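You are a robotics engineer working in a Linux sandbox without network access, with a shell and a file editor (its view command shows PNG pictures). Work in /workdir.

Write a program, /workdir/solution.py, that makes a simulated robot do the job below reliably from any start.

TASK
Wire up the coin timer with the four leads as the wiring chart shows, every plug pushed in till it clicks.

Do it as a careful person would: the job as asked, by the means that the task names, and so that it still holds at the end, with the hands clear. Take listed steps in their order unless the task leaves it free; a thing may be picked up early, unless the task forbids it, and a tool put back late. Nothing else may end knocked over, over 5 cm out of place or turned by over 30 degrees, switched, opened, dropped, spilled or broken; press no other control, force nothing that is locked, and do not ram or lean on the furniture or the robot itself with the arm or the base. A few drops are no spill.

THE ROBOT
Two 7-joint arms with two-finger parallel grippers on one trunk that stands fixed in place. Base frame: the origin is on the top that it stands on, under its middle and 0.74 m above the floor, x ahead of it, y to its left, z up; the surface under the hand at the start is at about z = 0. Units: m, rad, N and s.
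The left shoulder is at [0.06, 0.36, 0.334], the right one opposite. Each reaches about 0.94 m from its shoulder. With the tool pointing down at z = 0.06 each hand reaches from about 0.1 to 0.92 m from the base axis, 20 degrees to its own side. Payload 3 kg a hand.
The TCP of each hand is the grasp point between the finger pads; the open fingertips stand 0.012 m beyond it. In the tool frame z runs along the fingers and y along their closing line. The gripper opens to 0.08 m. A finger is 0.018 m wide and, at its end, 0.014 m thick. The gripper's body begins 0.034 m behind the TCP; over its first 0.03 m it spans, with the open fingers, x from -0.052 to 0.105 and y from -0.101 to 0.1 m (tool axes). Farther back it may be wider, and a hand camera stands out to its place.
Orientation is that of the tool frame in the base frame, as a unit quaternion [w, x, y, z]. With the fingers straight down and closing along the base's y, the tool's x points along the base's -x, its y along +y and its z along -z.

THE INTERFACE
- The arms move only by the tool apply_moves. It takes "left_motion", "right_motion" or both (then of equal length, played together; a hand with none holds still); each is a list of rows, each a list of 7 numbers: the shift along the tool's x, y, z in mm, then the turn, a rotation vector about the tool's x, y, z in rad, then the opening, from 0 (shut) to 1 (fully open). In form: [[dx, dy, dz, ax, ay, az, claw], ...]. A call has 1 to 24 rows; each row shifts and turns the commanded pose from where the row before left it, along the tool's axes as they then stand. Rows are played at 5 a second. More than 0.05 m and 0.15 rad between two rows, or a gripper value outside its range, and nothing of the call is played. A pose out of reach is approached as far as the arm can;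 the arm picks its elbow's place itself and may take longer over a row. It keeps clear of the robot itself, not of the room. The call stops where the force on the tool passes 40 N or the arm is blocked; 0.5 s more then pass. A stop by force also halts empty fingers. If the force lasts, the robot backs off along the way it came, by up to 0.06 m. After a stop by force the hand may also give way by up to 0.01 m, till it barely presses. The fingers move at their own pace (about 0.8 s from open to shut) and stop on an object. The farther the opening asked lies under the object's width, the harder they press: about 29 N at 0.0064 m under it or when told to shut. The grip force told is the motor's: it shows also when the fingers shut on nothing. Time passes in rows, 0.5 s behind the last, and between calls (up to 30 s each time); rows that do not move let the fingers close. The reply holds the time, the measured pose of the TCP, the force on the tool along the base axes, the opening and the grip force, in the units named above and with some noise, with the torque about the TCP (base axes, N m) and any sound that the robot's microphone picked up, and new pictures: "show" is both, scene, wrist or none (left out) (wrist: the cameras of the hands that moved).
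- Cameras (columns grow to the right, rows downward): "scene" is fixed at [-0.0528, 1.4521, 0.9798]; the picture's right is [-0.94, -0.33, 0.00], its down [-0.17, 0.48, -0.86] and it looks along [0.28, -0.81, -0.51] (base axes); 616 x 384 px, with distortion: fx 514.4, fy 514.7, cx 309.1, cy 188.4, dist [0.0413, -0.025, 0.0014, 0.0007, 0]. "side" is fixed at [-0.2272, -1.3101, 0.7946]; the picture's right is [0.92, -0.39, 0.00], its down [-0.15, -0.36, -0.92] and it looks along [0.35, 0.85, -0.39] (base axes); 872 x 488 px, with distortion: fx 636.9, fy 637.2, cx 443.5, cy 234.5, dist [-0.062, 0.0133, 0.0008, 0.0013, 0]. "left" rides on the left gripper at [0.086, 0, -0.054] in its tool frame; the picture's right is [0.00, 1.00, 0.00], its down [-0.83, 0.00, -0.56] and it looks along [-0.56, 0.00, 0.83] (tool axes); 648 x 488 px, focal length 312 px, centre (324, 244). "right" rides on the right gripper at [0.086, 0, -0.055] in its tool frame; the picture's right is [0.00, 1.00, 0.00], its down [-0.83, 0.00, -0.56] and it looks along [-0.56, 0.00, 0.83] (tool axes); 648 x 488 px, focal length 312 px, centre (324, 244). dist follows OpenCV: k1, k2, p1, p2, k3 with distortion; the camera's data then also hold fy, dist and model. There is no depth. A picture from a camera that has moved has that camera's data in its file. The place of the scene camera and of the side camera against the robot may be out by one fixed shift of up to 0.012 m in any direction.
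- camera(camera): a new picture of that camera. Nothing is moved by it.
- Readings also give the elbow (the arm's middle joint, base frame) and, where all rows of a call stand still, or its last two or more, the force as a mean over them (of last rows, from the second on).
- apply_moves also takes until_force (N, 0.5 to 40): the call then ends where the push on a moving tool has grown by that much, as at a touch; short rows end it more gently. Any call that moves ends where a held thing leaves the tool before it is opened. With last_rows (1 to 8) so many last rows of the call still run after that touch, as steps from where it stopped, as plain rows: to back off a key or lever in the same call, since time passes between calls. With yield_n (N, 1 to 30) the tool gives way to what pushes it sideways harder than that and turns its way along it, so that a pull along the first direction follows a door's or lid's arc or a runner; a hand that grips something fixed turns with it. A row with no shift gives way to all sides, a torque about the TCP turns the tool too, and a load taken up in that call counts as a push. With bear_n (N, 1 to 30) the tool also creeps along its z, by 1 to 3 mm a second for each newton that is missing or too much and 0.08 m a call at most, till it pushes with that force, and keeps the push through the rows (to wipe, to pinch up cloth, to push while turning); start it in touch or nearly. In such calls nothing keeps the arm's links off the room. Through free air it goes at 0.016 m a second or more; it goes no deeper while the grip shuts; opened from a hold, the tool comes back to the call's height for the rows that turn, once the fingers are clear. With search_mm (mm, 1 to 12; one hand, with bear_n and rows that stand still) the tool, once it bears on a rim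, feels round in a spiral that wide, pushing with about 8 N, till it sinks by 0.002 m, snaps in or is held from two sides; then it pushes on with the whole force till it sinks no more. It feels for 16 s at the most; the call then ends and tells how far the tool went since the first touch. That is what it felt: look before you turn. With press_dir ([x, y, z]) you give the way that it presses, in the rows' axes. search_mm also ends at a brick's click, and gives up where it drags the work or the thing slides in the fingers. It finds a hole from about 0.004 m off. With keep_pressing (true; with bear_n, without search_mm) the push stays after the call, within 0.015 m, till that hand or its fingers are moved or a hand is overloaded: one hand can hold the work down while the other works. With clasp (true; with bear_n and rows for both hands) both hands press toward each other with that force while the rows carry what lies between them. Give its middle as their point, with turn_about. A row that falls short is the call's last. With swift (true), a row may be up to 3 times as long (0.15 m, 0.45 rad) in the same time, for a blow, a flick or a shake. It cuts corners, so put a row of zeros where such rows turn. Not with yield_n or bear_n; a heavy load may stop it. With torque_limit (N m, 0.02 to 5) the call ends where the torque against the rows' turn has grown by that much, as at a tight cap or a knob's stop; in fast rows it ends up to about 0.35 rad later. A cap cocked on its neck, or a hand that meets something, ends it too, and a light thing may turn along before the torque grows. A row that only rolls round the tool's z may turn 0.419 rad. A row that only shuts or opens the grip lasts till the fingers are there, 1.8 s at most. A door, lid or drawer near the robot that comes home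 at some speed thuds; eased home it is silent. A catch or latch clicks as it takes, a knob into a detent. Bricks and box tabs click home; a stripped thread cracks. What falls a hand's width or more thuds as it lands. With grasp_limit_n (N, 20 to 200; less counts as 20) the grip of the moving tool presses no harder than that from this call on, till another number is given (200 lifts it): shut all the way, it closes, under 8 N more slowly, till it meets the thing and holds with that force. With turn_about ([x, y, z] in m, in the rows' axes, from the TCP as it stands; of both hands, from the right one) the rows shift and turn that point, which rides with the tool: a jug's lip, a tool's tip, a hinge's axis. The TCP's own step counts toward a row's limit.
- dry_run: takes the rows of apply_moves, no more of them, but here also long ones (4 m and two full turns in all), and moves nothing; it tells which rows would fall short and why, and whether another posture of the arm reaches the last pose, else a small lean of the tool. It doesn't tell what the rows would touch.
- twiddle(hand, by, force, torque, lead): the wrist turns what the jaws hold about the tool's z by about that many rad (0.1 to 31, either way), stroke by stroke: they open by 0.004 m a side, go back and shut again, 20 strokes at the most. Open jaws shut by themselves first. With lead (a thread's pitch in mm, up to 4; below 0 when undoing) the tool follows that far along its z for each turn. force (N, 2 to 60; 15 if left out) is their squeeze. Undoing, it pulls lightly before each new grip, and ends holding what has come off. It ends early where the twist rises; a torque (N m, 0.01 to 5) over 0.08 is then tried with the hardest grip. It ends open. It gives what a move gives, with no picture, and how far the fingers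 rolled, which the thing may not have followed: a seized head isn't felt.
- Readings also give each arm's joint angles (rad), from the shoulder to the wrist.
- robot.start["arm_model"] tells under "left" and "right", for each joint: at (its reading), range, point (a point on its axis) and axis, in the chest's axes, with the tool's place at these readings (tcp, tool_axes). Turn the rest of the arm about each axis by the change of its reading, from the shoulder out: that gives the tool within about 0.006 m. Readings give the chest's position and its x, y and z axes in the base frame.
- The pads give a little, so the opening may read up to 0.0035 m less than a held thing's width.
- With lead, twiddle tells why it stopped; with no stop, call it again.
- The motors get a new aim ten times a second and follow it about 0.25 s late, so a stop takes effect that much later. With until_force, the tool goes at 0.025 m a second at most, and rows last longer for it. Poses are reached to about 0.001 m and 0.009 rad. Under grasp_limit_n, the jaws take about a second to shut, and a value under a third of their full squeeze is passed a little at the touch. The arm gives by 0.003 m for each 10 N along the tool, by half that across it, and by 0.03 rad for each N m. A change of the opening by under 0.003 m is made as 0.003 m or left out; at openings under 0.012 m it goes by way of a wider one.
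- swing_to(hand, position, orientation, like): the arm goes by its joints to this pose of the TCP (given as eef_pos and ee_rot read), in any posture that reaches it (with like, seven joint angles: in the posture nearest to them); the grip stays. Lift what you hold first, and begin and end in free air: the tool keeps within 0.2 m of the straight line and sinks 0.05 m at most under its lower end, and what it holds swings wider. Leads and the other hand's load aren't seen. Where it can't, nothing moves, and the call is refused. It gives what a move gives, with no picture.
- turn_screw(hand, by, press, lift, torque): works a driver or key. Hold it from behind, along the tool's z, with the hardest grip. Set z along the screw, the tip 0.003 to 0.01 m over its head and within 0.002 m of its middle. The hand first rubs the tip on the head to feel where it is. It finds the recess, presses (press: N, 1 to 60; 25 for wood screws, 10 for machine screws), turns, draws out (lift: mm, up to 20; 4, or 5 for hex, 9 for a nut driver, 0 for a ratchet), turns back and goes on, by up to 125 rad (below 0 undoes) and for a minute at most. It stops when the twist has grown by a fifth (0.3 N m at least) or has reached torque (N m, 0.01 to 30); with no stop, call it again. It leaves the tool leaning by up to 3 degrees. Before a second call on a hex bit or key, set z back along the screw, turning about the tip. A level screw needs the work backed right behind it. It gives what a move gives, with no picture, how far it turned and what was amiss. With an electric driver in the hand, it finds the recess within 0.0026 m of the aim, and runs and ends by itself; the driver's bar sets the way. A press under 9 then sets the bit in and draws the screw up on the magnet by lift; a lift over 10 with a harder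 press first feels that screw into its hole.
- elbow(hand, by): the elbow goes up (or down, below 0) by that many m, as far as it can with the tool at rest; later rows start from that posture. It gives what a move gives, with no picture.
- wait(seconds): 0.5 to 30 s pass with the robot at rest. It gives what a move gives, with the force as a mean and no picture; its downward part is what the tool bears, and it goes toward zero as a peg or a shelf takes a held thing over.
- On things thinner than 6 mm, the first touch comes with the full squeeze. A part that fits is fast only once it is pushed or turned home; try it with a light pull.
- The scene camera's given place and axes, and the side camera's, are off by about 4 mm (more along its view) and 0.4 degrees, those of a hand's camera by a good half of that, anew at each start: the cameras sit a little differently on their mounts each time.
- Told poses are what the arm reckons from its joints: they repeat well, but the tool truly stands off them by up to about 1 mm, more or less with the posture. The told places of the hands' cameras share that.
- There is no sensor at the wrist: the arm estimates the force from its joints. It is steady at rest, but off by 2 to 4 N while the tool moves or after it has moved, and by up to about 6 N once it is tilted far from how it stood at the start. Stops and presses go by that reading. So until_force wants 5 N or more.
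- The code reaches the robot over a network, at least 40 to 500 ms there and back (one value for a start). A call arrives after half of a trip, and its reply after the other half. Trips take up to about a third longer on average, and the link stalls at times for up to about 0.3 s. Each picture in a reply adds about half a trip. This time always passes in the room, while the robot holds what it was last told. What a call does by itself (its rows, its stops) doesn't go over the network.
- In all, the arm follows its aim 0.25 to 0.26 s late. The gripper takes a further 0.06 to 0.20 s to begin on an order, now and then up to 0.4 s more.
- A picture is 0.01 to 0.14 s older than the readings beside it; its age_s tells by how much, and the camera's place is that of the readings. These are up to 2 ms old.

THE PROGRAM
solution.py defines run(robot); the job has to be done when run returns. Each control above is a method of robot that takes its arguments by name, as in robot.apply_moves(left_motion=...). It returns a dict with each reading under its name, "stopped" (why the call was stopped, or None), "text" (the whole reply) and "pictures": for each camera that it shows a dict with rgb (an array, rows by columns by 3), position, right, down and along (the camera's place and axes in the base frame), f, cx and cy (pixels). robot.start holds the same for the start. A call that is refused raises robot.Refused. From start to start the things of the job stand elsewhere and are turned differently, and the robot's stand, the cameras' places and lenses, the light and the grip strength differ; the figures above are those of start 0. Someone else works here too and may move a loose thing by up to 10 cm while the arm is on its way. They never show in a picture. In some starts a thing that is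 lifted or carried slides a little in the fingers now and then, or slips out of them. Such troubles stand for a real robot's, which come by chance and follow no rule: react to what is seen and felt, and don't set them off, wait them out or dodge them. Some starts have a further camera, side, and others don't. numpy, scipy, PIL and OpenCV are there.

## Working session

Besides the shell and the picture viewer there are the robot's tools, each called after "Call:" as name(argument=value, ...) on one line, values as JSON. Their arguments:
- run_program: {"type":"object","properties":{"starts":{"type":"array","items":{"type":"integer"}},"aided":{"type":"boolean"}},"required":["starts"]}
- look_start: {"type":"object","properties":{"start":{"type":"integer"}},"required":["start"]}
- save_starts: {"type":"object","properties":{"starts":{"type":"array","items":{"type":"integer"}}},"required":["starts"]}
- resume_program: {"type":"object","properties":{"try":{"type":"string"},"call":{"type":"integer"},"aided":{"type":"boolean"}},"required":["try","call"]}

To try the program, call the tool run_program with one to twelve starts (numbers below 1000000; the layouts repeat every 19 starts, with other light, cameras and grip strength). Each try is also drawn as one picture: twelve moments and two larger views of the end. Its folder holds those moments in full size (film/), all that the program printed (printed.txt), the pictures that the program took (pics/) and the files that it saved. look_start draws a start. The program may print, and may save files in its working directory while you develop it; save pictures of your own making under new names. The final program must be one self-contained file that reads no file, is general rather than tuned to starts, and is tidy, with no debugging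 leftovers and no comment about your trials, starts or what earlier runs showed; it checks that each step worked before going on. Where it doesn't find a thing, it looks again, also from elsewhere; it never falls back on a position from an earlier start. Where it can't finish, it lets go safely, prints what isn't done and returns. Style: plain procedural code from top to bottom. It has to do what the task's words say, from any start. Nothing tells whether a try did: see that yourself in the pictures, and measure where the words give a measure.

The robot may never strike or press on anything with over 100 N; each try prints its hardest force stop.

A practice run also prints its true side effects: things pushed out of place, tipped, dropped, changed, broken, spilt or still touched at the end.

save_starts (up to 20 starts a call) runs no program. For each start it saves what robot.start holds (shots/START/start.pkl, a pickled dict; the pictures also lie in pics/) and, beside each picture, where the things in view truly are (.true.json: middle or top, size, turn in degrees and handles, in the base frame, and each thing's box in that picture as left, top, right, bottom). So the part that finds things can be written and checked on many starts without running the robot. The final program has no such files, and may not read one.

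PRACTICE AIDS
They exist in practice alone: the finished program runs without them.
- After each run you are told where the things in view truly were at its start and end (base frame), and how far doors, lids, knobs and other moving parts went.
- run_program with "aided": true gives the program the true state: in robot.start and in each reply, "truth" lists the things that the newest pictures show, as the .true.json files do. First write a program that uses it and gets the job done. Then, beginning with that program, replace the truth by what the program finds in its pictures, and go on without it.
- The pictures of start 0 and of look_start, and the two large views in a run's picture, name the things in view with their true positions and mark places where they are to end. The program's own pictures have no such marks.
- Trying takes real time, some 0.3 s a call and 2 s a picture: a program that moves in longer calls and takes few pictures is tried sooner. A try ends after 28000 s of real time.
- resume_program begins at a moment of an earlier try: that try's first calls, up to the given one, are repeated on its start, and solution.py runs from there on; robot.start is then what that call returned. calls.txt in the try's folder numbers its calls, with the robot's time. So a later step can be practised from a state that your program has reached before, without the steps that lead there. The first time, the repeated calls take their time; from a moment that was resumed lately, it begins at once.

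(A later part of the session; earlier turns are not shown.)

```bash
cd /workdir/dev; wc -l main.py hook.py; cat mk.sh; sed -n 1,420p main.py
```

```text
 1233 main.py
  117 hook.py
 1350 total
cd /workdir; cat dev/main.py dev/hook.py > solution.py; python -m py_compile solution.py
"""Wire the coin timer: push both plugs of each of the four leads into their ports till they click.

The hand cameras find the rig and the plugs. One arm works at a time while the other waits aside.
The leads are wired one after the other. One that lies under another, or far from its ports, is first
lifted clear and laid down anew. After every step the bench is looked over again.
Lengths are in metres and angles in degrees, in the base frame, unless a comment says otherwise.
"""
from itertools import combinations, permutations, product
from types import SimpleNamespace

import cv2
import numpy as np
from scipy.spatial.distance import cdist
from scipy.spatial.transform import Rotation

# The wiring chart: each lead's two ports, the left one first.
WIRING = {
    'red': ('POWER SUPPLY', 'timer POWER'),
    'yellow': ('COIN ACCEPTOR', 'timer COIN'),
    'green': ('timer LOCK', 'LID LOCK'),
    'blue': ('timer VALVE', 'WATER VALVE'),
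}
# The rig: how far each port lies to the left of the timer's middle, and how high.
PORTS = {
    'POWER SUPPLY': .2655, 'COIN ACCEPTOR': .1625, 'timer POWER': .0727, 'timer LOCK': .0242,
    'timer COIN': -.0242, 'timer VALVE': -.0727, 'LID LOCK': -.1625, 'WATER VALVE': -.2655,
}
PORT_Z = .0422
LEAD = {port: colour for colour, ports in WIRING.items() for port in ports}
MATE = {port: mate for ports in WIRING.values() for port, mate in (ports, ports[::-1])}
# The leads: the range of hues of each, which ones have flat tips, and a plug's body.
HUES = {'red': (-14, 12), 'yellow': (45, 66), 'green': (82, 150), 'blue': (215, 242)}
FLAT = ('yellow', 'green')
BODY = np.array([.028, .016, .014])

# A plug is held at its rear, fingers leaning forward, so that the hand stays clear of the boxes.
LEAN = 30
HOLD = np.array([-.0125, 0, .0092])
OPEN, AJAR, SHUT = .08, .026, 0.
CARRY_Z, SHALLOW = .08, .0025
# A lead's length between its plugs, and the height at which a hand holds it clear of the bench.
LENGTH, LIFT_Z = .42, .47
# The spots where a plug may lie: how far before the rig, and how far to the left of its middle.
BACKS, LEFTS = np.arange(2, 9) * .025, np.arange(-26, 29) * .0125
MOST_STEPS = 50
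HANDS = ('left', 'right')
PARKED = np.array([0, -.1, -1.15, 1.9, 0, 1.4, -.8])
# Edges of a dark finger pad in mm (tool axes, y from its inner face): from, to, outward.
PAD_EDGES = [
    ((9, 9.6, -4), (9, 9.6, 9), (0, 1, 0)),
    ((8, 8.55, -5), (-8, 9.25, -4.6), (0, 1, 0)),
    ((9, 1, 10.1), (9, 8.5, 10.1), (0, 0, 1)),
    ((-9, 1.5, -4.6), (-9, 8, -4.6), (0, 0, -1)),
    ((-9, .7, -3), (-9, .7, 2), (0, -1, 0)),
]
X, Y, Z = np.eye(3)
norm = np.linalg.norm


class Stuck(Exception):
    """The work cannot go on."""


# ---------------------------------------------------------------- geometry

def grid(*axes):
    return np.stack(np.meshgrid(*axes, indexing='ij'), -1)


def ramp(value, zero, one):
    return np.clip((value - zero) / (one - zero), 0, 1)


def wrap(angle):
    return (angle + 180) % 360 - 180


def turned(heading, rise=0, roll=0):
    """Axes whose x points along a heading and rises by an angle, rolled about that x."""
    return Rotation.from_euler('ZYX', [heading, -rise, roll], degrees=True).as_matrix()


def tool(heading, lean):
    """The tool's axes with the fingers leaning from straight down toward a heading."""
    return turned(heading, lean) @ np.diag([-1., 1, -1])


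def turn_between(a, b):
    return Rotation.from_matrix(a.T @ b).as_rotvec()


def steps(path, shift, turn):
    """A path of poses (place, axes), cut into steps no longer than shift and turn (rad)."""
    poses = [path[0]]
    for (p, a), (q, b) in zip(path, path[1:]):
        spin = turn_between(a, b)
        count = int(max(norm(q - p, axis=-1).max() / shift, norm(spin) / turn)) + 1
        for part in np.arange(1, count + 1) / count:
            poses.append((p + (q - p) * part, a @ Rotation.from_rotvec(spin * part).as_matrix()))
    return poses


def port_place(s, port):
    return np.array([s.face, s.middle + PORTS[port], PORT_Z])


def seated_plug(s, port):
    """A plug is [x, y, z, heading] of its body's middle."""
    return np.append(port_place(s, port) - X * BODY[0] / 2, 0)


# ---------------------------------------------------------------- room for the hand and the arm

def hand_boxes(opening):
    """The hand as boxes (low corner, high corner) in the tool's axes."""
    half = opening * 500
    boxes = [((-20, -101, -105), (20, 101, -36)), ((-52, -17, -88), (-20, 17, -45)),
             ((76, -14, -80), (104, 14, -48)), ((-45, -75, -230), (45, 75, -105))]
    for side in (1, -1):
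        boxes += [((-9, side * half, -6), (9, side * (half + 14), 11)),
                  ((-10, side * (half + 9), -36), (10, side * (half + 26), -16))]
    return np.sort(np.array(boxes), axis=1) / 1000


def hand_points(places, axes, opening):
    points = np.concatenate([grid(*np.linspace(*box, 3).T).reshape(-1, 3) for box in hand_boxes(opening)])
    return points @ axes.transpose(0, 2, 1) + places[:, None]


def room(s, points):
    """How far points are from the rig, from all that stands beyond and beside it, and from the arms' feet."""
    x, y, z = np.moveaxis(points - [s.face, s.middle, 0], -1, 0)
    foot = np.hypot(points[..., 0] - .06, np.abs(points[..., 1]) - .36)
    pole = np.hypot(points[..., 0] - .05 + .25 * z, points[..., 1])
    return np.min([
        np.max([-.016 - x, np.abs(y) - .33, z - .011], 0),
        np.max([-x, np.abs(y) - .31, z - .135], 0),
        np.maximum(.08 - x, z - .35),
        np.maximum(y + .374, z - .26),
        np.maximum(.58 - y, z - .35),
        np.maximum(foot - .085, z - .3),
        pole - np.where(z < .14, .07, .04),
    ], 0)


def hand_fits(s, path, opening, plugs=(), margin=.002):
    """Whether the hand goes along a path without meeting the bench, the rig or these plugs."""
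    places, axes = map(np.array, zip(*steps(path, .008, .08)))
    points = hand_points(places, axes, opening)
    if points[..., 2].min() < 0 or room(s, points).min() < margin:
        return False
    boxes = hand_boxes(opening)
    for plug in plugs:
        skin = grid(np.linspace(-.02, .02, 7), [-.008, 0, .008], [0, .006]).reshape(-1, 3)
        local = (plug[:3] + skin @ turned(plug[3]).T - places[:, None]) @ axes
        local = local.reshape(-1, 1, 3)
        if ((local > boxes[:, 0]) & (local < boxes[:, 1])).all(2).any():
            return False
    return True


def arm_shape(s, hand, joints):
    """For rows of joint angles: the tool's place and axes, and a point and the axis of each joint."""
    model = s.robot.start['arm_model'][hand]
    turn = np.tile(np.array(s.robot.start['chest axes']).T, (len(joints), 1, 1))
    shift = np.array(s.robot.start['chest position'])
    points, axes = [], []
    for point, axis, angle in zip(model['point'], model['axis'], (joints - model['at']).T):
        points.append(turn @ point + shift)
        axes.append(turn @ axis)
        turn = turn @ Rotation.from_rotvec(np.outer(angle, axis) / norm(axis)).as_matrix()
        shift = points[-1] - turn @ point
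    return turn @ model['tcp'] + shift, turn @ np.array(model['tool_axes']).T, np.stack(points, 1), np.stack(axes, 1)


def arm_room(s, points):
    """The least room round the forearm and the wrist, also from the other arm; the elbow has to stay high."""
    links = np.concatenate([np.linspace(points[:, 3], points[:, 4], 5, axis=1), points[:, 6:]], 1)
    other_arm = norm(links[..., :2] - points[:, :1, :2] * [1, -1], axis=2) - .095
    return np.min([np.minimum(room(s, links), other_arm).min(1) - .06, points[:, 3, 2] - .28, points[:, 3, 0] + .22], 0)


def swing_room(points):
    """How much farther the forearm is from the other arm's shoulder than a swing by the joints needs."""
    shoulder = points[:, :1] * [1, -1, 1] + np.sign(points[:, :1, 1:2]) * Y * .15 + [.08, 0, .06]
    return norm(np.linspace(points[:, 3], points[:, 4], 9, axis=1) - shoulder, axis=2).min(1) - .115


def reach(s, hand, joints, pose, rounds):
    """Least joint steps to a pose, as the arm takes them: the new joints, and how far (rad) from trouble."""
    low, high = np.array(s.robot.start['arm_model'][hand]['range']).T
    free = np.ones(joints.shape, bool)
    for _ in range(rounds):
        place, axes, points, spins = arm_shape(s, hand, joints)
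        miss = np.c_[pose[0] - place, Rotation.from_matrix(pose[1] @ axes.transpose(0, 2, 1)).as_rotvec()]
        effect = np.concatenate([np.cross(spins, place[:, None] - points), spins], 2) * free[..., None]
        square = effect.transpose(0, 2, 1) @ effect + 1e-5 * np.eye(6)
        step = (effect @ np.linalg.solve(square, miss[..., None]))[..., 0]
        joints = np.clip(joints + step * .4 / np.maximum(np.abs(step).max(1, keepdims=True), .4), low, high)
        free = (free & (joints > low) & (joints < high)) | (rounds > 5)
    # The other joints make up for one at its stop, but a folded elbow brings the hand to its own arm.
    spare = np.minimum(joints - low, high - joints).min(1)
    slack = np.min([.11 + .75 * spare, 1.5 * (high[3] - .04 - joints[:, 3]), 10 * arm_room(s, points) + .05], 0)
    return joints, np.where(norm(miss, axis=1) < .002, slack, -1)


def slack_along(s, hand, joints, path, shift=.025):
    """For rows of joint angles, the least distance (rad) from trouble as the tool follows a path."""
    joints, slack = reach(s, hand, joints, path[0], 3)
    for place, axes in steps(path, shift, 4 * shift):
        going = slack > .1
        if going.any():
            joints[going], here = reach(s, hand, joints[going], (np.broadcast_to(place, (len(joints), 3))[going], axes), 4)
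            slack[going] = np.minimum(slack[going], here)
    return slack


def postures(s, path, hands):
    """Hands and first postures from which a path can be followed, the easiest first."""
    found = []
    for hand in hands:
        now = np.array(s.now[hand + '_joint angles'])
        seeds = s.dice.uniform([-1.5, -1, -2, 1, -2.8, -.5, -3.6], [2.8, 1.5, 2.5, 3, 2.8, 2, 2], (300, 7))
        first, slack = reach(s, hand, np.vstack([now, seeds]), path[0], 25)
        first = first[(slack > .16) & (swing_room(arm_shape(s, hand, first)[2]) > 0) & (first[:, 3] < 2.87)]
        slack = slack_along(s, hand, first, path) if len(first) else np.zeros(0)
        worth = np.minimum(slack, .45) - .025 * np.abs(first - now).max(1) + .05 * (hand == s.hand)
        found += [(worth[row], hand, first[row]) for row in np.flatnonzero(slack > .1)]
    choices = []
    for _, hand, posture in sorted(found, key=lambda choice: -choice[0]):
        if all(hand != other or np.abs(posture - like).max() > .6 for other, like in choices):
            choices.append((hand, posture))
    return choices


# ---------------------------------------------------------------- moving

def tool_pose(s, hand=None):
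    hand = hand or s.hand
    w, *xyz = s.now[hand + '_ee_rot']
    return np.array(s.now[hand + '_eef_pos']), Rotation.from_quat([*xyz, w]).as_matrix()


def width(s):
    return s.now[s.hand + '_width']


def play(s, rows, **options):
    """Plays rows with the working hand; tells whether they ran through."""
    for first in range(0, len(rows), 24):
        s.now = s.robot.apply_moves(**{s.hand + '_motion': rows[first:first + 24]}, **options)
        s.clicked |= 'snap' in str(s.now.get('heard'))
        if s.now['stopped']:
            return False
    return True


def rows_along(s, path, opening, shift, turn):
    poses = steps([tool_pose(s)] + path, shift, turn)
    return np.array([[*(a.T @ (q - p) * 1000), *turn_between(a, b), min(opening / OPEN, 1)]
                     for (p, a), (q, b) in zip(poses, poses[1:])]).tolist()


def move(s, path, opening, shift=.025, **options):
    """Moves the working hand along a path of poses; tells whether it got to the end."""
    through = play(s, rows_along(s, path, opening, shift, .12), **options)
    place, axes = tool_pose(s)
    return through and norm(place - path[-1][0]) < .008 and norm(turn_between(axes, path[-1][1])) < .05


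def can_follow(s, path):
    """Whether the arm can follow a path from where it stands, by its own reckoning too."""
    if slack_along(s, s.hand, np.array([s.now[s.hand + '_joint angles']]), [tool_pose(s)] + path)[0] < .1:
        return False
    cuts = (rows_along(s, path, AJAR, shift, 5 * shift) for shift in (.04, .07, .12, 1))
    rows = next(rows for rows in cuts if len(rows) <= 24)
    return 'fall short' not in s.robot.dry_run(**{s.hand + '_motion': rows})['text']


def grip(s, opening):
    play(s, [[0] * 6 + [opening / OPEN]] * 2)


def swing(s, goal, pose=None):
    """Takes the working arm through free air to a posture, in hops short enough to know its way."""
    now = np.array(s.now[s.hand + '_joint angles'])
    low, high = np.array(s.robot.start['arm_model'][s.hand]['range']).T
    for spread in np.linspace(0, 1, 200):
        share = .5 + min(2 * spread, .5) * s.dice.uniform(-1, 1, 7)
        via = np.clip(now + (goal - now) * share + s.dice.normal(0, .6 * spread, 7), low + .1, high - .1)
        places, axes, points, _ = arm_shape(s, s.hand, np.r_[np.linspace(now, via, 25), np.linspace(via, goal, 25)])
        outline = hand_points(places, axes, OPEN)
        clear = np.min([room(s, outline).min(1), outline[..., 2].min(1) - .1, arm_room(s, points) + .03, swing_room(points) + .025], 0)
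        if clear.min() > min(.025, clear[0] - .003, clear[-1] - .003):
            break
    else:
        return False
    route = [now, via, goal] if spread else [now, goal]
    hops = np.concatenate([np.linspace(a, b, int(np.abs(b - a).max() / .9) + 2)[1:] for a, b in zip(route, route[1:])])
    poses = list(zip(*arm_shape(s, s.hand, hops)[:2]))
    for hop, (place, axes) in zip(hops, poses[:-1] + [pose or poses[-1]]):
        quaternion = np.roll(Rotation.from_matrix(axes).as_quat(), 1)
        try:
            s.now = s.robot.swing_to(hand=s.hand, position=place.tolist(), orientation=quaternion.tolist(), like=hop.tolist())
        except s.robot.Refused:
            return False
        if s.now['stopped']:
            return False
    return True


def heading_of(axes):
    return np.degrees(np.arctan2(-axes[0, 1], axes[1, 1]))


def way_off(place, axes):
    """From a pose near the bench back along the fingers, and up into free air."""
    back = place - axes @ Z * .03 + Z * .01
    return [(back, axes), (np.append(back[:2], .21), axes)]


def rise(s):
    if tool_pose(s)[0][2] < .19:
        move(s, way_off(*tool_pose(s)), width(s), .02)


def begin(s, path, hands=HANDS):
    """Brings a hand that can follow a path to its first pose, with the other arm parked."""
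    for hand, posture in postures(s, path, hands)[:4]:
        if hand != s.hand and swing(s, PARKED):
            s.hand = hand
        if hand == s.hand and swing(s, posture, path[0]) and (len(path) == 1 or can_follow(s, path[1:])):
            return True
        s.misses += 1
    return False


# ---------------------------------------------------------------- seeing

def project(camera, points):
    rays = points - camera['position']
    depth = np.maximum(rays @ camera['along'], .001)
    return np.stack([camera['cx'] - .5 + camera['f'] * (rays @ camera['right']) / depth,
                     camera['cy'] - .5 + camera['f'] * (rays @ camera['down']) / depth], -1)


def sample(camera, image, points, border=cv2.BORDER_CONSTANT):
    """The image's values at a two-dimensional array of points in space."""
    pixels = project(camera, points).astype(np.float32)
    return cv2.remap(image, pixels[..., 0], pixels[..., 1], cv2.INTER_LINEAR, borderMode=border)


def outline(camera, points):
    """The convex outline of some points in the picture, in sixteenths of a pixel."""
    return cv2.convexHull((project(camera, points.reshape(-1, 3)) * 16).clip(-1e6, 1e6).astype(np.int32))


def bench_points(s):
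    """The bench in front of the rig, at the height of a plug's middle, every 2 mm."""
    return grid(np.arange(.08, s.face - .008, .002), s.middle + np.arange(-.38, .56, .002), [BODY[2] / 2])[:, :, 0]


def colour_masks(s, camera, faintest):
    """How much (0 to 1) each pixel looks like each lead, and how vivid it is at all. The bench serves as the grey."""
    rgb = cv2.GaussianBlur(camera['rgb'].astype(np.float32), (0, 0), .7)
    bench = sample(camera, rgb, bench_points(s)[::5, ::5])
    if camera['position'][2] > .3 and bench.any():
        s.grey[s.hand] = np.median(bench[bench.any(2)], 0) + 1
    grey = s.grey[s.hand]
    hue, saturation, value = cv2.split(cv2.cvtColor(rgb * np.float32(grey.mean() / grey), cv2.COLOR_RGB2HSV))
    vivid = ramp(saturation, .14, .32) * ramp(saturation * value, faintest, 3 * faintest)
    vivid = np.maximum(vivid, .8 * ramp(saturation, .06, .14) * ramp(value, 150, 190))
    # Yellow in the shade has the hue of the rig's wooden base, but is purer.
    wood = cv2.fillConvexPoly(np.ones_like(hue), outline(camera, grid([-.018, .02], [-.34, .34], [0, .012]) + [s.face, s.middle, 0]), 0, cv2.LINE_8, 4)
    hue += 14 * ramp(saturation + .4 * wood, .68, .82) * ((hue > 25) & (hue < 48))
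    masks = {colour: vivid * ramp(np.abs(wrap(hue - (low + high) / 2)), (high - low) / 2 + 5, (high - low) / 2)
             for colour, (low, high) in HUES.items()}
    # Where red and green meet, they blend into yellow.
    masks['yellow'] *= 1 - np.minimum(*(cv2.dilate(masks[colour], np.ones((7, 7))) for colour in ('red', 'green')))
    return masks, vivid * (wood > 0)


def picture(s, faintest=7):
    """A new picture of the working hand's camera, with its corrected place and its colour masks."""
    camera = dict(s.robot.camera(camera=s.hand)['pictures'][s.hand])
    for key in ('position', 'right', 'down', 'along'):
        camera[key] = np.array(camera[key], float)
    camera['grey'] = np.log(camera['rgb'].astype(np.float32).mean(2) + 20)
    camera['position'] += tool_pose(s)[1] @ s.camera_shift[s.hand]
    camera['masks'], camera['vivid'] = colour_masks(s, camera, faintest)
    return camera


def check_camera(s):
    """Finds how far the camera sits off its told place, from where it sees the open hand's pads."""
    camera = picture(s)
    place, axes = tool_pose(s)
    points = np.concatenate([np.linspace(a, b, 8) for a, b, _ in PAD_EDGES]) / 1000 + Y * width(s) / 2
    outward = np.repeat([edge[2] for edge in PAD_EDGES], 8, 0) / 1000
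    points, outward = (np.r_[v, v * [1, -1, 1]] @ axes.T for v in (points, outward))
    shift = np.zeros(3)
    for span, gap in ((.01, 1.2), (.0016, .5), (.0004, .4)):
        shifts = shift + grid(*[np.linspace(-span, span, 21)] * 3).reshape(-1, 1, 3)
        inner, outer = (sample(camera, camera['grey'], place + points + side * outward - shifts) for side in (-gap, gap))
        contrast = np.tanh(2 * (outer - inner)).mean(1)
        shift = shifts[contrast.argmax(), 0]
    if contrast.max() > .55:
        s.camera_shift[s.hand] += axes.T @ shift
    return contrast.max() > .55


def port_rim(flat, across, up):
    """A port's bright rim (0 to 1) at these distances from its middle."""
    off = np.maximum(np.abs(across) - .0073, np.abs(up) - .0057) if flat else np.hypot(across, up) - .004
    return np.exp(-(off / .0008) ** 2).astype(np.float32)


def find_timer(camera, faces, middles):
    """Where the picture shows the timer's row of four ports: how well, x of the face, y of the middle."""
    step = middles[1] - middles[0]
```

```bash
cd /workdir/dev; sed -n 420,830p main.py
```

```text
    step = middles[1] - middles[0]
    across, ups = np.arange(-.094, .094, step), np.arange(-.024, .0145, step)
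    y, z = np.moveaxis(grid(across, ups), -1, 0)
    drawing = np.full(y.shape + (3,), (25, 70, 115), np.float32)
    for colour, ports in WIRING.items():
        for offset in (PORTS[port] for port in ports if port.startswith('timer')):
            drawing[(np.abs(y - offset) < .014) & (np.abs(z) < .013)] = 20
            drawing += 70 * port_rim(colour in FLAT, y - offset, z)[..., None]
    ys = middles[0] + across[0] + step * np.arange(len(middles) + len(across) - 1)
    found = []
    for face in faces:
        front = sample(camera, camera['rgb'].astype(np.float32), grid([face], ys, PORT_Z + ups)[0])
        match = cv2.matchTemplate(front, drawing, cv2.TM_CCOEFF_NORMED)[:, 0] * ramp(front.std(), 3, 6)
        found.append((match.max(), face, middles[match.argmax()]))
    return max(found)


def find_port(camera, place, flat):
    """A port's middle on the face near the place given, and how well it is seen."""
    inner, outer = np.arange(-36, 37) * .00025, np.arange(-52, 53) * .00025
    front = sample(camera, camera['grey'], place + grid([0], outer, outer)[0])
    rim = port_rim(flat, *np.moveaxis(grid(inner, inner), -1, 0))
    _, quality, _, (up, across) = cv2.minMaxLoc(cv2.matchTemplate(front, rim, cv2.TM_CCOEFF_NORMED))
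    return place + np.array([0, across - 16, up - 16]) * .00025, quality


def plug_outline(camera, plug):
    """A plug's body and the start of its cable, as two convex outlines in the picture."""
    body = grid(*np.outer(BODY / 2 - .0004, [-1, 1])).reshape(-1, 3)
    ring = np.array([[0, 1, 0], [0, 0, 1], [0, -1, 0], [0, 0, -1]])
    tail = np.r_[ring * .004 - X * .014, ring * .0022 - X * .036]
    axes = turned(*plug[3:])
    return [outline(camera, plug[:3] + part @ axes.T) for part in (body, tail)]


def plug_cover(camera, plug, image):
    """The image's sum within a plug's outline, and the outline's area."""
    parts = plug_outline(camera, plug)
    corners = np.concatenate(parts)[:, 0] // 16
    low = np.clip(corners.min(0) - 2, 0, np.array(image.shape[::-1]) - 1)
    patch = image[low[1]:max(corners[:, 1].max() + 3, low[1] + 1), low[0]:max(corners[:, 0].max() + 3, low[0] + 1)]
    inside = np.zeros(patch.shape, np.uint8)
    for part in parts:
        cv2.fillConvexPoly(inside, (part - low * 16).astype(np.int32), 255, cv2.LINE_AA, 4)
    return float((patch * inside).sum()) / 255, cv2.contourArea(parts[0]) / 256 * 1.25


def evidence(camera, colour):
    """1 where a pixel has the lead's colour, 0 where another lead may hide it, else -1."""
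    own = camera['masks'][colour]
    hidden = cv2.dilate((camera['vivid'] - own).clip(0), np.ones((3, 3)))
    return cv2.GaussianBlur(own - (1 - own) * (1 - hidden), (0, 0), .8)


def fit_plug(views, plug, free=(0, 1, 3)):
    """Shifts and turns a plug till its outline fits some (camera, evidence) best; gives it, and how well it fits."""
    areas = [plug_cover(camera, plug, image)[1] for camera, image in views]

    def fit(guess):
        return np.mean([plug_cover(camera, guess, image)[0] / area for (camera, image), area in zip(views, areas)])

    best = fit(plug)
    for size in (1, .5, .25, .12):
        changes = np.diag([.002, .002, .002, 8, 4])[list(free), :len(plug)] * size
        for _ in range(12):
            score, guess = max(((fit(plug + change), plug + change) for change in np.r_[changes, -changes]), key=lambda pair: pair[0])
            if score <= best:
                break
            best, plug = score, guess
    return plug, best


def blot_out(camera, plug, image):
    for part in plug_outline(camera, plug):
        cv2.fillConvexPoly(image, part, -1, cv2.LINE_8, 4)
        cv2.polylines(image, [part], True, -1, 6, cv2.LINE_8, 4)


def find_plugs(s, camera, colour):
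    """The plugs of a lead that lie on the bench in this picture, the clearest first."""
    image, bench = evidence(camera, colour), bench_points(s)
    seated = s.filled.intersection(WIRING[colour])
    for port in seated:
        blot_out(camera, seated_plug(s, port), image)
    plugs = []
    while len(plugs) + len(seated) < 2:
        top = sample(camera, image.clip(0), bench)
        blobs = cv2.GaussianBlur(top, (0, 0), 2.5) - 1.5 * cv2.blur(top, (31, 31))
        fits = []
        while not fits or (len(fits) < 12 and blobs.max() > .15):
            spot = bench[np.unravel_index(blobs.argmax(), blobs.shape)]
            blobs[norm(bench - spot, axis=2) < .012] = -1
            guesses = [np.append(spot, heading) for heading in range(-180, 180, 20)]
            guesses.sort(key=lambda plug: np.divide(*plug_cover(camera, plug, image)))
            fits += [fit_plug([(camera, image)], guess) for guess in guesses[-3:] + [guesses[-1] + [0, 0, 0, 180]]]
        # A plug has little of its own colour round it.
        fits = [(plug, quality - 2 * max(0, clutter(camera, [colour], plug, .03, .03) - .3)) for plug, quality in fits]
        plug, quality = max(fits, key=lambda pair: pair[1])
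        if quality < .15:
            break
        plugs.append(np.append(plug[:3], wrap(plug[3])))
        blot_out(camera, plug, image)
    return plugs


def clutter(camera, colours, spot, length, breadth):
    """The share of a patch of the bench round a spot that these leads cover."""
    patch = grid(np.arange(-length, length, .001), np.arange(-breadth, breadth, .001), [0])[:, :, 0]
    points = spot[:3] + patch @ turned(spot[3]).T
    return sum(float((sample(camera, camera['masks'][colour], points) > .4).mean()) for colour in colours)


def crossings(s, camera):
    """For each two leads (upper, lower), how clearly the one is seen to interrupt the other."""
    bench = grid(np.arange(.08, s.face - .02, .0015), s.middle + np.arange(-.36, .34, .0015), [.003])[:, :, 0]
    tops = {colour: sample(camera, mask, bench) for colour, mask in camera['masks'].items()}
    lines = [np.outer([-11, -8, 8, 11], turned(heading)[:2, 0]).round().astype(int) for heading in range(0, 180, 6)]
    gaps = {colour: np.max([np.min([np.roll(top, shift, (0, 1)) for shift in line], 0) for line in lines], 0) - top
            for colour, top in tops.items()}
    return {(upper, lower): (tops[upper] * gaps[lower].clip(0)).sum() for upper, lower in permutations(WIRING, 2)}


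# ---------------------------------------------------------------- looking the bench over

def go_to(s, pose):
    """Takes whichever hand suits to a pose in free air."""
    rise(s)
    return begin(s, [pose], [s.hand]) or begin(s, [pose])


def get_ready(s):
    """Lifts both hands, checks their cameras and parks them."""
    for s.hand in HANDS:
        place, axes = tool_pose(s)
        move(s, [(np.append(place[:2], max(place[2], .44)), axes)], OPEN)
    for s.hand in HANDS:
        checked = check_camera(s)
        if not any(swing(s, PARKED) for _ in range(3)):
            raise Stuck('an arm cannot be moved aside')
        if not checked:
            check_camera(s)


def find_rig(s):
    """Finds the timer from high up, then measures it from nearer by."""
    for x, y in ((.28, .1), (.28, -.1), (.28, .3), (.2, .1), (.36, 0), (.36, .2)):
        if not go_to(s, (np.array([x, y, .38]), tool(0, 0))):
            continue
        quality, face, middle = find_timer(picture(s), np.arange(.28, .7, .004), np.arange(-.3, .5, .002))
        if quality < .4:
            continue
        unknown, s.face, s.middle = (s.face, s.middle), face, middle
        if go_to(s, (np.array([face - .11, middle, .21]), tool(0, 12))):
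            around = np.arange(-.02, .02, .0005)
            quality, s.face, s.middle = find_timer(picture(s), face + around, middle + around)
            if quality > .55:
                return
        s.face, s.middle = unknown
    raise Stuck('the timer was not found')


def cable_points(s, camera, colour):
    """Points along a lead as a picture from above shows it. Near a port that holds it, it hangs above the bench."""
    points = bench_points(s)
    for port in s.filled.intersection(WIRING[colour]):
        near = np.abs(points[..., 1] - port_place(s, port)[1]) < .07
        points[near, 2] = (.003 + .039 * ramp(s.face - points[..., 0], .13, .045))[near]
    top = sample(camera, camera['masks'][colour], points)
    thin = (cv2.blur(top, (3, 3)) > .25) & (cv2.blur(top, (25, 25)) < .35) & (points[..., 0] < s.face - .025)
    return np.unique((points[thin] / .006).round(), axis=0) * .006


def survey(s, offset):
    """Looks down on the bench: which ports hold their plug, and where the plug for each other port lies."""
    if not go_to(s, (np.array([s.face - .06, s.middle + .03, .36]) + offset, tool(0, -34))):
        raise Stuck('no arm reaches over the bench')
    s.view = picture(s)
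    shares = {port: np.divide(*plug_cover(s.view, seated_plug(s, port), s.view['masks'][LEAD[port]])) for port in PORTS}
    s.filled = {port for port in PORTS if shares[port] > (.25 if port in s.home else .5)}
    s.cables = {colour: cable_points(s, s.view, colour) for colour in WIRING}
    s.loose = {}
    for colour, ports in WIRING.items():
        plugs, empty = find_plugs(s, s.view, colour), [port for port in ports if port not in s.filled]
        left = Y + sum(turned(plug[3]) @ Y for plug in plugs)
        plugs.sort(key=lambda plug: -plug[:3] @ left)
        if len(plugs) == 1 and ((s.cables[colour] - plugs[0][:3]) @ left).sum() > 0:
            empty.reverse()
        s.loose.update(zip(empty, plugs))
    # The stack lists the leads from the lowest to the uppermost. It stays as it was unless a crossing tells otherwise.
    over = crossings(s, s.view)
    s.stack = max(permutations(s.stack), key=lambda stack: sum(
        over[upper, lower] + (s.stack.index(upper) > s.stack.index(lower))
        for lower, upper in combinations(stack, 2)))


# ---------------------------------------------------------------- planning
# The plugs are numbered by their ports, in the order of the chart, so that plug i ^ 1 is the mate of plug i.
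# A layout tells for each plug the number of its place: i is its port and 8 + i where it lies now. Then come
# the spots on the bench, and last the same spots as the rough places where a dangling plug comes down.
# A move is (plug taken, its new place, its mate's new place). Costs are counted in moves.

def plugs_of(colour):
    return [i for i, port in enumerate(LEAD) if LEAD[port] == colour]


def outward(i):
    """1 for the left plug of a lead, -1 for the right one."""
    return 1 - 2 * (i % 2)


def layout_now(s):
    return tuple(i + 8 * (port not in s.filled) for i, port in enumerate(LEAD))


def spots_on_bench(s):
    backs, lefts = np.moveaxis(grid(BACKS, LEFTS).reshape(-1, 2), -1, 0)
    return np.c_[s.face - backs, s.middle + lefts, np.tile([BODY[2] / 2, 0], (len(backs), 1))]


def nearness(spots, places, spread):
    return np.exp(-(cdist(spots[:, :2], places[:, :2]) / spread) ** 2)


def out_of_reach(s, hands, way, heading, lean):
    """For each spot, how doubtful (0 to 1) it is that one of these hands can take a plug there and go on along a way."""
    spots = spots_on_bench(s)
    tried = spots.reshape(len(BACKS), -1, 4)[::2, ::3].reshape(-1, 4) + [0, 0, 0, heading]
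    fine = np.zeros(len(tried), bool)
    for hand in hands:
        ends = [posture for _, posture in postures(s, way[::-1], [hand])]
        if ends:
            plug, places = np.array([0, 0, 0, heading]), np.tile(tried[:, :3], (len(ends), 1))
            path = [(places + place, axes) for place, axes in way_down(plug, lean) + way_up(plug, lean)] + way
            fine |= (slack_along(s, hand, np.repeat(ends, len(tried), 0), path[::-1], .04) > .1).reshape(len(ends), -1).any(0)
    fine &= [hand_fits(s, way_down(plug, lean)[-1:], AJAR) for plug in tried]
    weights = nearness(spots, tried, .025)
    return 1 - weights @ fine / weights.sum(1)


def size_up_reach(s):
    """Finds where each hand can take a plug, and from where a plug can go on to each port.

    A round plug may go in rolled about its axis, which brings a far port within reach.
    """
    easy = (np.array([s.face - .1, y, BODY[2] / 2, 0]) for y in (-.08, .12))
    s.hand_doubts = np.array([out_of_reach(s, [hand], way_onto(spot, 10), 0, 10) for hand, spot in zip(HANDS, easy)])
    s.goals, s.port_doubts = {}, []
    for i, port in enumerate(LEAD):
        near = nearness(spots_on_bench(s), seated_plug(s, port)[None], .12)[:, 0]
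        for roll in [0] if LEAD[port] in FLAT else [0, 20, 30]:
            goal = s.goals[port] = np.append(seated_plug(s, port), [0, roll])
            doubts = out_of_reach(s, HANDS, way_in(goal) + [holding(goal)], 20 * outward(i), LEAN)
            if np.average(doubts, weights=near) < .6:
                break
        s.port_doubts.append(doubts)


def prepare_plan(s):
    """Lists the places, and what it costs to have a plug or a pair of plugs at each with no other lead about."""
    seats, spots = [seated_plug(s, port) for port in LEAD], spots_on_bench(s)
    # A plug that is not seen is taken to lie beside its mate.
    lying = [s.loose.get(port, s.loose.get(MATE[port], seats[i ^ 1] - [.1, 0, 0, 0]) + [0, .12 * outward(i), 0, 0])
             for i, port in enumerate(LEAD)]
    s.places = np.vstack([seats, lying, spots, spots])
    s.spots, s.rough = 16 + np.arange(len(spots)), np.arange(len(s.places)) >= 16 + len(spots)
    s.foreseen = {}
    nearest = cdist(s.places[:, :2], spots[:, :2]).argmin(1)
    s.taking, s.going_on = 5 * s.hand_doubts[:, nearest], 1 + 4 * np.array(s.port_doubts)[:, nearest]
    s.taking[:, :8], s.going_on[:, :8], s.gripping = 0, 0, np.zeros(len(s.places))
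    for i, port in enumerate(LEAD):
        s.gripping[8 + i] = 1.5 * s.setbacks[port] + 3 * (port in s.on_edge) if port in s.loose else 50
        fits = [hand_fits(s, way_down(gripped(lying[i], skew))[-1:], opening_for(skew)) for skew in skews_for(lying[i])]
        s.going_on[i, 8 + i] += s.unfit[port] + 6 * (port in s.on_edge) + (0 if fits[0] else .5 if any(fits) else 6)
        s.gripping[8 + i] += 6 * (not any(fits))
    # The strain on a lead, for each place of its left plug (rows) and of its right plug (columns).
    gaps = cdist(s.places[:, :2], s.places[:, :2])
    s.strain = 2 * (gaps - .15).clip(0) + 400 * (gaps - .22).clip(0) ** 2
    s.strain += 8 * ramp(s.places[:, 1, None] - s.places[:, 1], .075, 0)
    # Where the mate comes down if a left or a right plug is lifted to a spot, with a narrow and with a wide bow.
    backs = np.minimum(spots[:, 0] - .025, s.face - .125)
    aims = [[np.c_[backs, spots[:, 1] - side * gap] for gap in (.1125, .15)] for side in (1, -1)]
    misses = np.array([[cdist(aim, spots[:, :2]) for aim in pair] for pair in aims])
    s.landings = 16 + len(spots) + misses.argmin(3)
    # For each plug, kind of move and spot, the cost of putting the plug there. What was done before is not soon done again.
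    s.putting = np.ones((8, 3, 1)) + 2 * np.abs(s.face - spots[:, 0] - .09)
    s.putting[:, 1:] += .4 + 50 * np.tile(misses.min(3) > .005, (4, 1, 1))
    s.putting[:, 0] += 3 * nearness(s.places[8:16], spots, .025) * (np.abs(s.places[8:16, 3:]) < 30)
    for i, spot in s.done:
        s.putting[i] += nearness(spots, spot[None], .025)[:, 0]


def sprung(i, plug, mate):
    """The heading that the springy cable gives plug i, lying so far from its mate."""
    side, gap = outward(i), plug[:2] - mate[:2]
    least = np.degrees(np.arctan2(-gap[0], side * gap[1])) + min(550 * (norm(gap) - .2), 60)
    return side * max(side * plug[3], least) if norm(gap) > .17 else plug[3]


def bow(ends):
    """Points along the cable between two plugs, as seen from above."""
    part = np.linspace(0, 1, 48)[:, None]
    chord = ends[0, :2] + (ends[1, :2] - ends[0, :2]) * part ** 2 * (3 - 2 * part)
    first, last = np.c_[np.cos(np.radians(ends[:, 3])), np.sin(np.radians(ends[:, 3]))]
    bows = chord - np.linspace(0, 1, 26)[:, None, None] * part * (1 - part) * (first * (1 - part) + last * part)
    return bows[np.abs(norm(np.diff(bows, axis=1), axis=2).sum(1) - LENGTH + .25 * ends[:, 2].sum()).argmin()]


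def foresee(s, layout, colour):
    """A lead in a layout: its points, how much (0 to 1) it hinders the fingers at each place, and whether it is wired."""
    left, right = plugs_of(colour)
    pair = layout[left], layout[right]
    if (colour, pair) not in s.foreseen:
        ends, as_seen = s.places[list(pair)], pair == layout_now(s)[left:right + 1]
        for end in (0, 1):
            if pair[end] >= 8 and not as_seen:
                ends[end, 3] = sprung(end, ends[end], ends[1 - end])
        points = np.r_[ends[:, :2], s.cables[colour][:, :2] if as_seen else bow(ends)]
        plug, hanging = np.zeros(len(points), bool), (cdist(points, ends[np.array(pair) < 8, :2]) < .1).any(1)
        plug[:2] = np.array(pair) >= 8
        dx, dy = (points[:, axis] - s.places[:, axis, None] for axis in (0, 1))
        cos, sin = (turn(np.radians(s.places[:, 3:])) for turn in (np.cos, np.sin))
        ahead, aside = dx * cos + dy * sin, dy * cos - dx * sin
        clear = np.hypot(np.maximum(np.abs(ahead + .006) - .018, 0), aside) - np.where(plug, .03, .013)
        near = ramp(clear, .015 + .015 * s.rough[:, None], -.002)
        # A cable that lies flat is only a small nuisance, unless it is laid over a plug.
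        laid_over = 8 if as_seen else 16
        near[laid_over:, ~plug & ~hanging] *= .35
        hinders = near.max(1) * (1 - .15 * s.rough)
        hinders[:8] = 0
        s.foreseen[colour, pair] = SimpleNamespace(points=points, hinders=hinders, wired=max(pair) < 8)
    return s.foreseen[colour, pair]


def weighed_down(s, layout, stack, colour):
    """What it costs to draw a lead out from under the others: more if they are loose themselves."""
    lead, uppers = foresee(s, layout, colour), (foresee(s, layout, upper) for upper in stack[stack.index(colour) + 1:])
    return sum(.5 if upper.wired else 2.5 for upper in uppers if cdist(upper.points, lead.points).min() < .009)


def hindrance(s, layout, colour):
    """For each place, the cost of taking a plug there from between the other leads, and that of counting on it."""
    hinders = np.max([foresee(s, layout, other).hinders for other in WIRING if other != colour], 0)
    return s.gripping + 6 * ramp(hinders, .75, 1), 3 * hinders ** 2


def moves_of(s, layout, stack, colour):
    """The moves that take a lead's plugs to spots, and their costs.

    For each plug there are three kinds: a step with the mate left lying, and a lift into a narrow or a wide bow.
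    """
    (grips, risks), weight = hindrance(s, layout, colour), weighed_down(s, layout, stack, colour)
    moves, costs = [], []
    for i in plugs_of(colour):
        here, mate = layout[i], layout[i ^ 1]
        take = .3 * s.moved[colour] + grips[here] + s.putting[i] + risks[s.spots] / 2
        take += (s.taking[:, here, None] + s.taking[:, s.spots]).min(0)
        take[0] += (s.strain.T if i % 2 else s.strain)[s.spots, mate] + 5 * (weight > 0) + 50 * (here < 8)
        take[1:] += risks[s.landings[i % 2]] / 2 + weight + 3 * (here < 8) + 50 * (mate < 8)
        mates = np.vstack([np.full(len(s.spots), mate), s.landings[i % 2]])
        moves.append(np.stack(np.broadcast_arrays(i, s.spots, mates), -1))
        costs.append(take)
    return np.reshape(moves, (-1, 3)), np.ravel(costs)


def wiring_costs(s, layout, colour, lefts, rights):
    """What it costs to plug in a lead from these places of its plugs: with the left one first, and with the right one.

    The plug that may give trouble had better go first, while the lead can still be laid anew.
    """
    (left, right), (grips, risks) = plugs_of(colour), hindrance(s, layout, colour)
    both = grips[lefts] + s.going_on[left, lefts] + grips[rights] + s.going_on[right, rights]
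    return both + np.array([s.strain[left, rights] + risks[rights] + 50 * (lefts < 8),
                            s.strain[lefts, right] + risks[lefts] + 50 * (rights < 8)])


def lead_outlook(s, layout, stack, colour):
    """What it would cost to wire a lead next, and the first move of that."""
    (left, right), (grips, risks) = plugs_of(colour), hindrance(s, layout, colour)
    moves, costs = moves_of(s, layout, stack, colour)
    lefts, rights = np.where(moves[:, 0] == left, moves[:, 1:].T, moves[:, :0:-1].T)
    wiring = wiring_costs(s, layout, colour, lefts, rights).min(0)
    # The first move may also serve to bring the lead within reach for a lift.
    lifts = s.putting[left:right + 1] + (wiring + (risks[lefts] + risks[rights]) / 2).reshape(2, 3, -1)
    lifts = (s.taking[:, None, None, s.spots] + lifts)[:, :, 1:].min((2, 3))
    again = [(grips + (s.taking + lifts[:, end, None]).min(0))[places] for end, places in enumerate((lefts, rights))]
    costs += np.minimum(wiring, np.min(again, 0) + .3 * (s.moved[colour] + 1) + 5 * (np.minimum(lefts, rights) < 8))
    at_once = wiring_costs(s, layout, colour, layout[left], layout[right])
    if weighed_down(s, layout, stack, colour):
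        at_once += 20 * max(norm(s.places[layout[i], :2] - s.places[i, :2]) for i in (left, right))
    # A plug that came down by itself goes first, since it may lie on its edge.
    at_once += [.2 * (list(LEAD)[i ^ 1] in s.landed) for i in (left, right)]
    first = left + int(at_once.argmin())
    return min((at_once.min(), (first, first, layout[first ^ 1])), (costs.min(), tuple(moves[costs.argmin()])))


def after_move(layout, stack, move):
    """The layout and the stack after a move, which leaves its lead on top."""
    after, colour = list(layout), list(LEAD.values())[move[0]]
    after[move[0]], after[move[0] ^ 1] = move[1:]
    return tuple(after), tuple(sorted(stack, key=lambda other: other == colour))


def outlook(s, layout, stack):
    """What it would cost to wire all leads in the best order, and the first move of that."""
    seated = {colour: sum(layout[i] < 8 for i in plugs_of(colour)) for colour in WIRING}
    key = layout, tuple(colour if seated[colour] < 2 else None for colour in stack)
    if key not in s.foreseen:
        options = []
        for colour in (colour for colour in WIRING if seated[colour] < 2):
            (left, right), (cost, move) = plugs_of(colour), lead_outlook(s, layout, stack, colour)
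            cost += 1.5 * (seated[colour] == 0 and 1 in seated.values())
```

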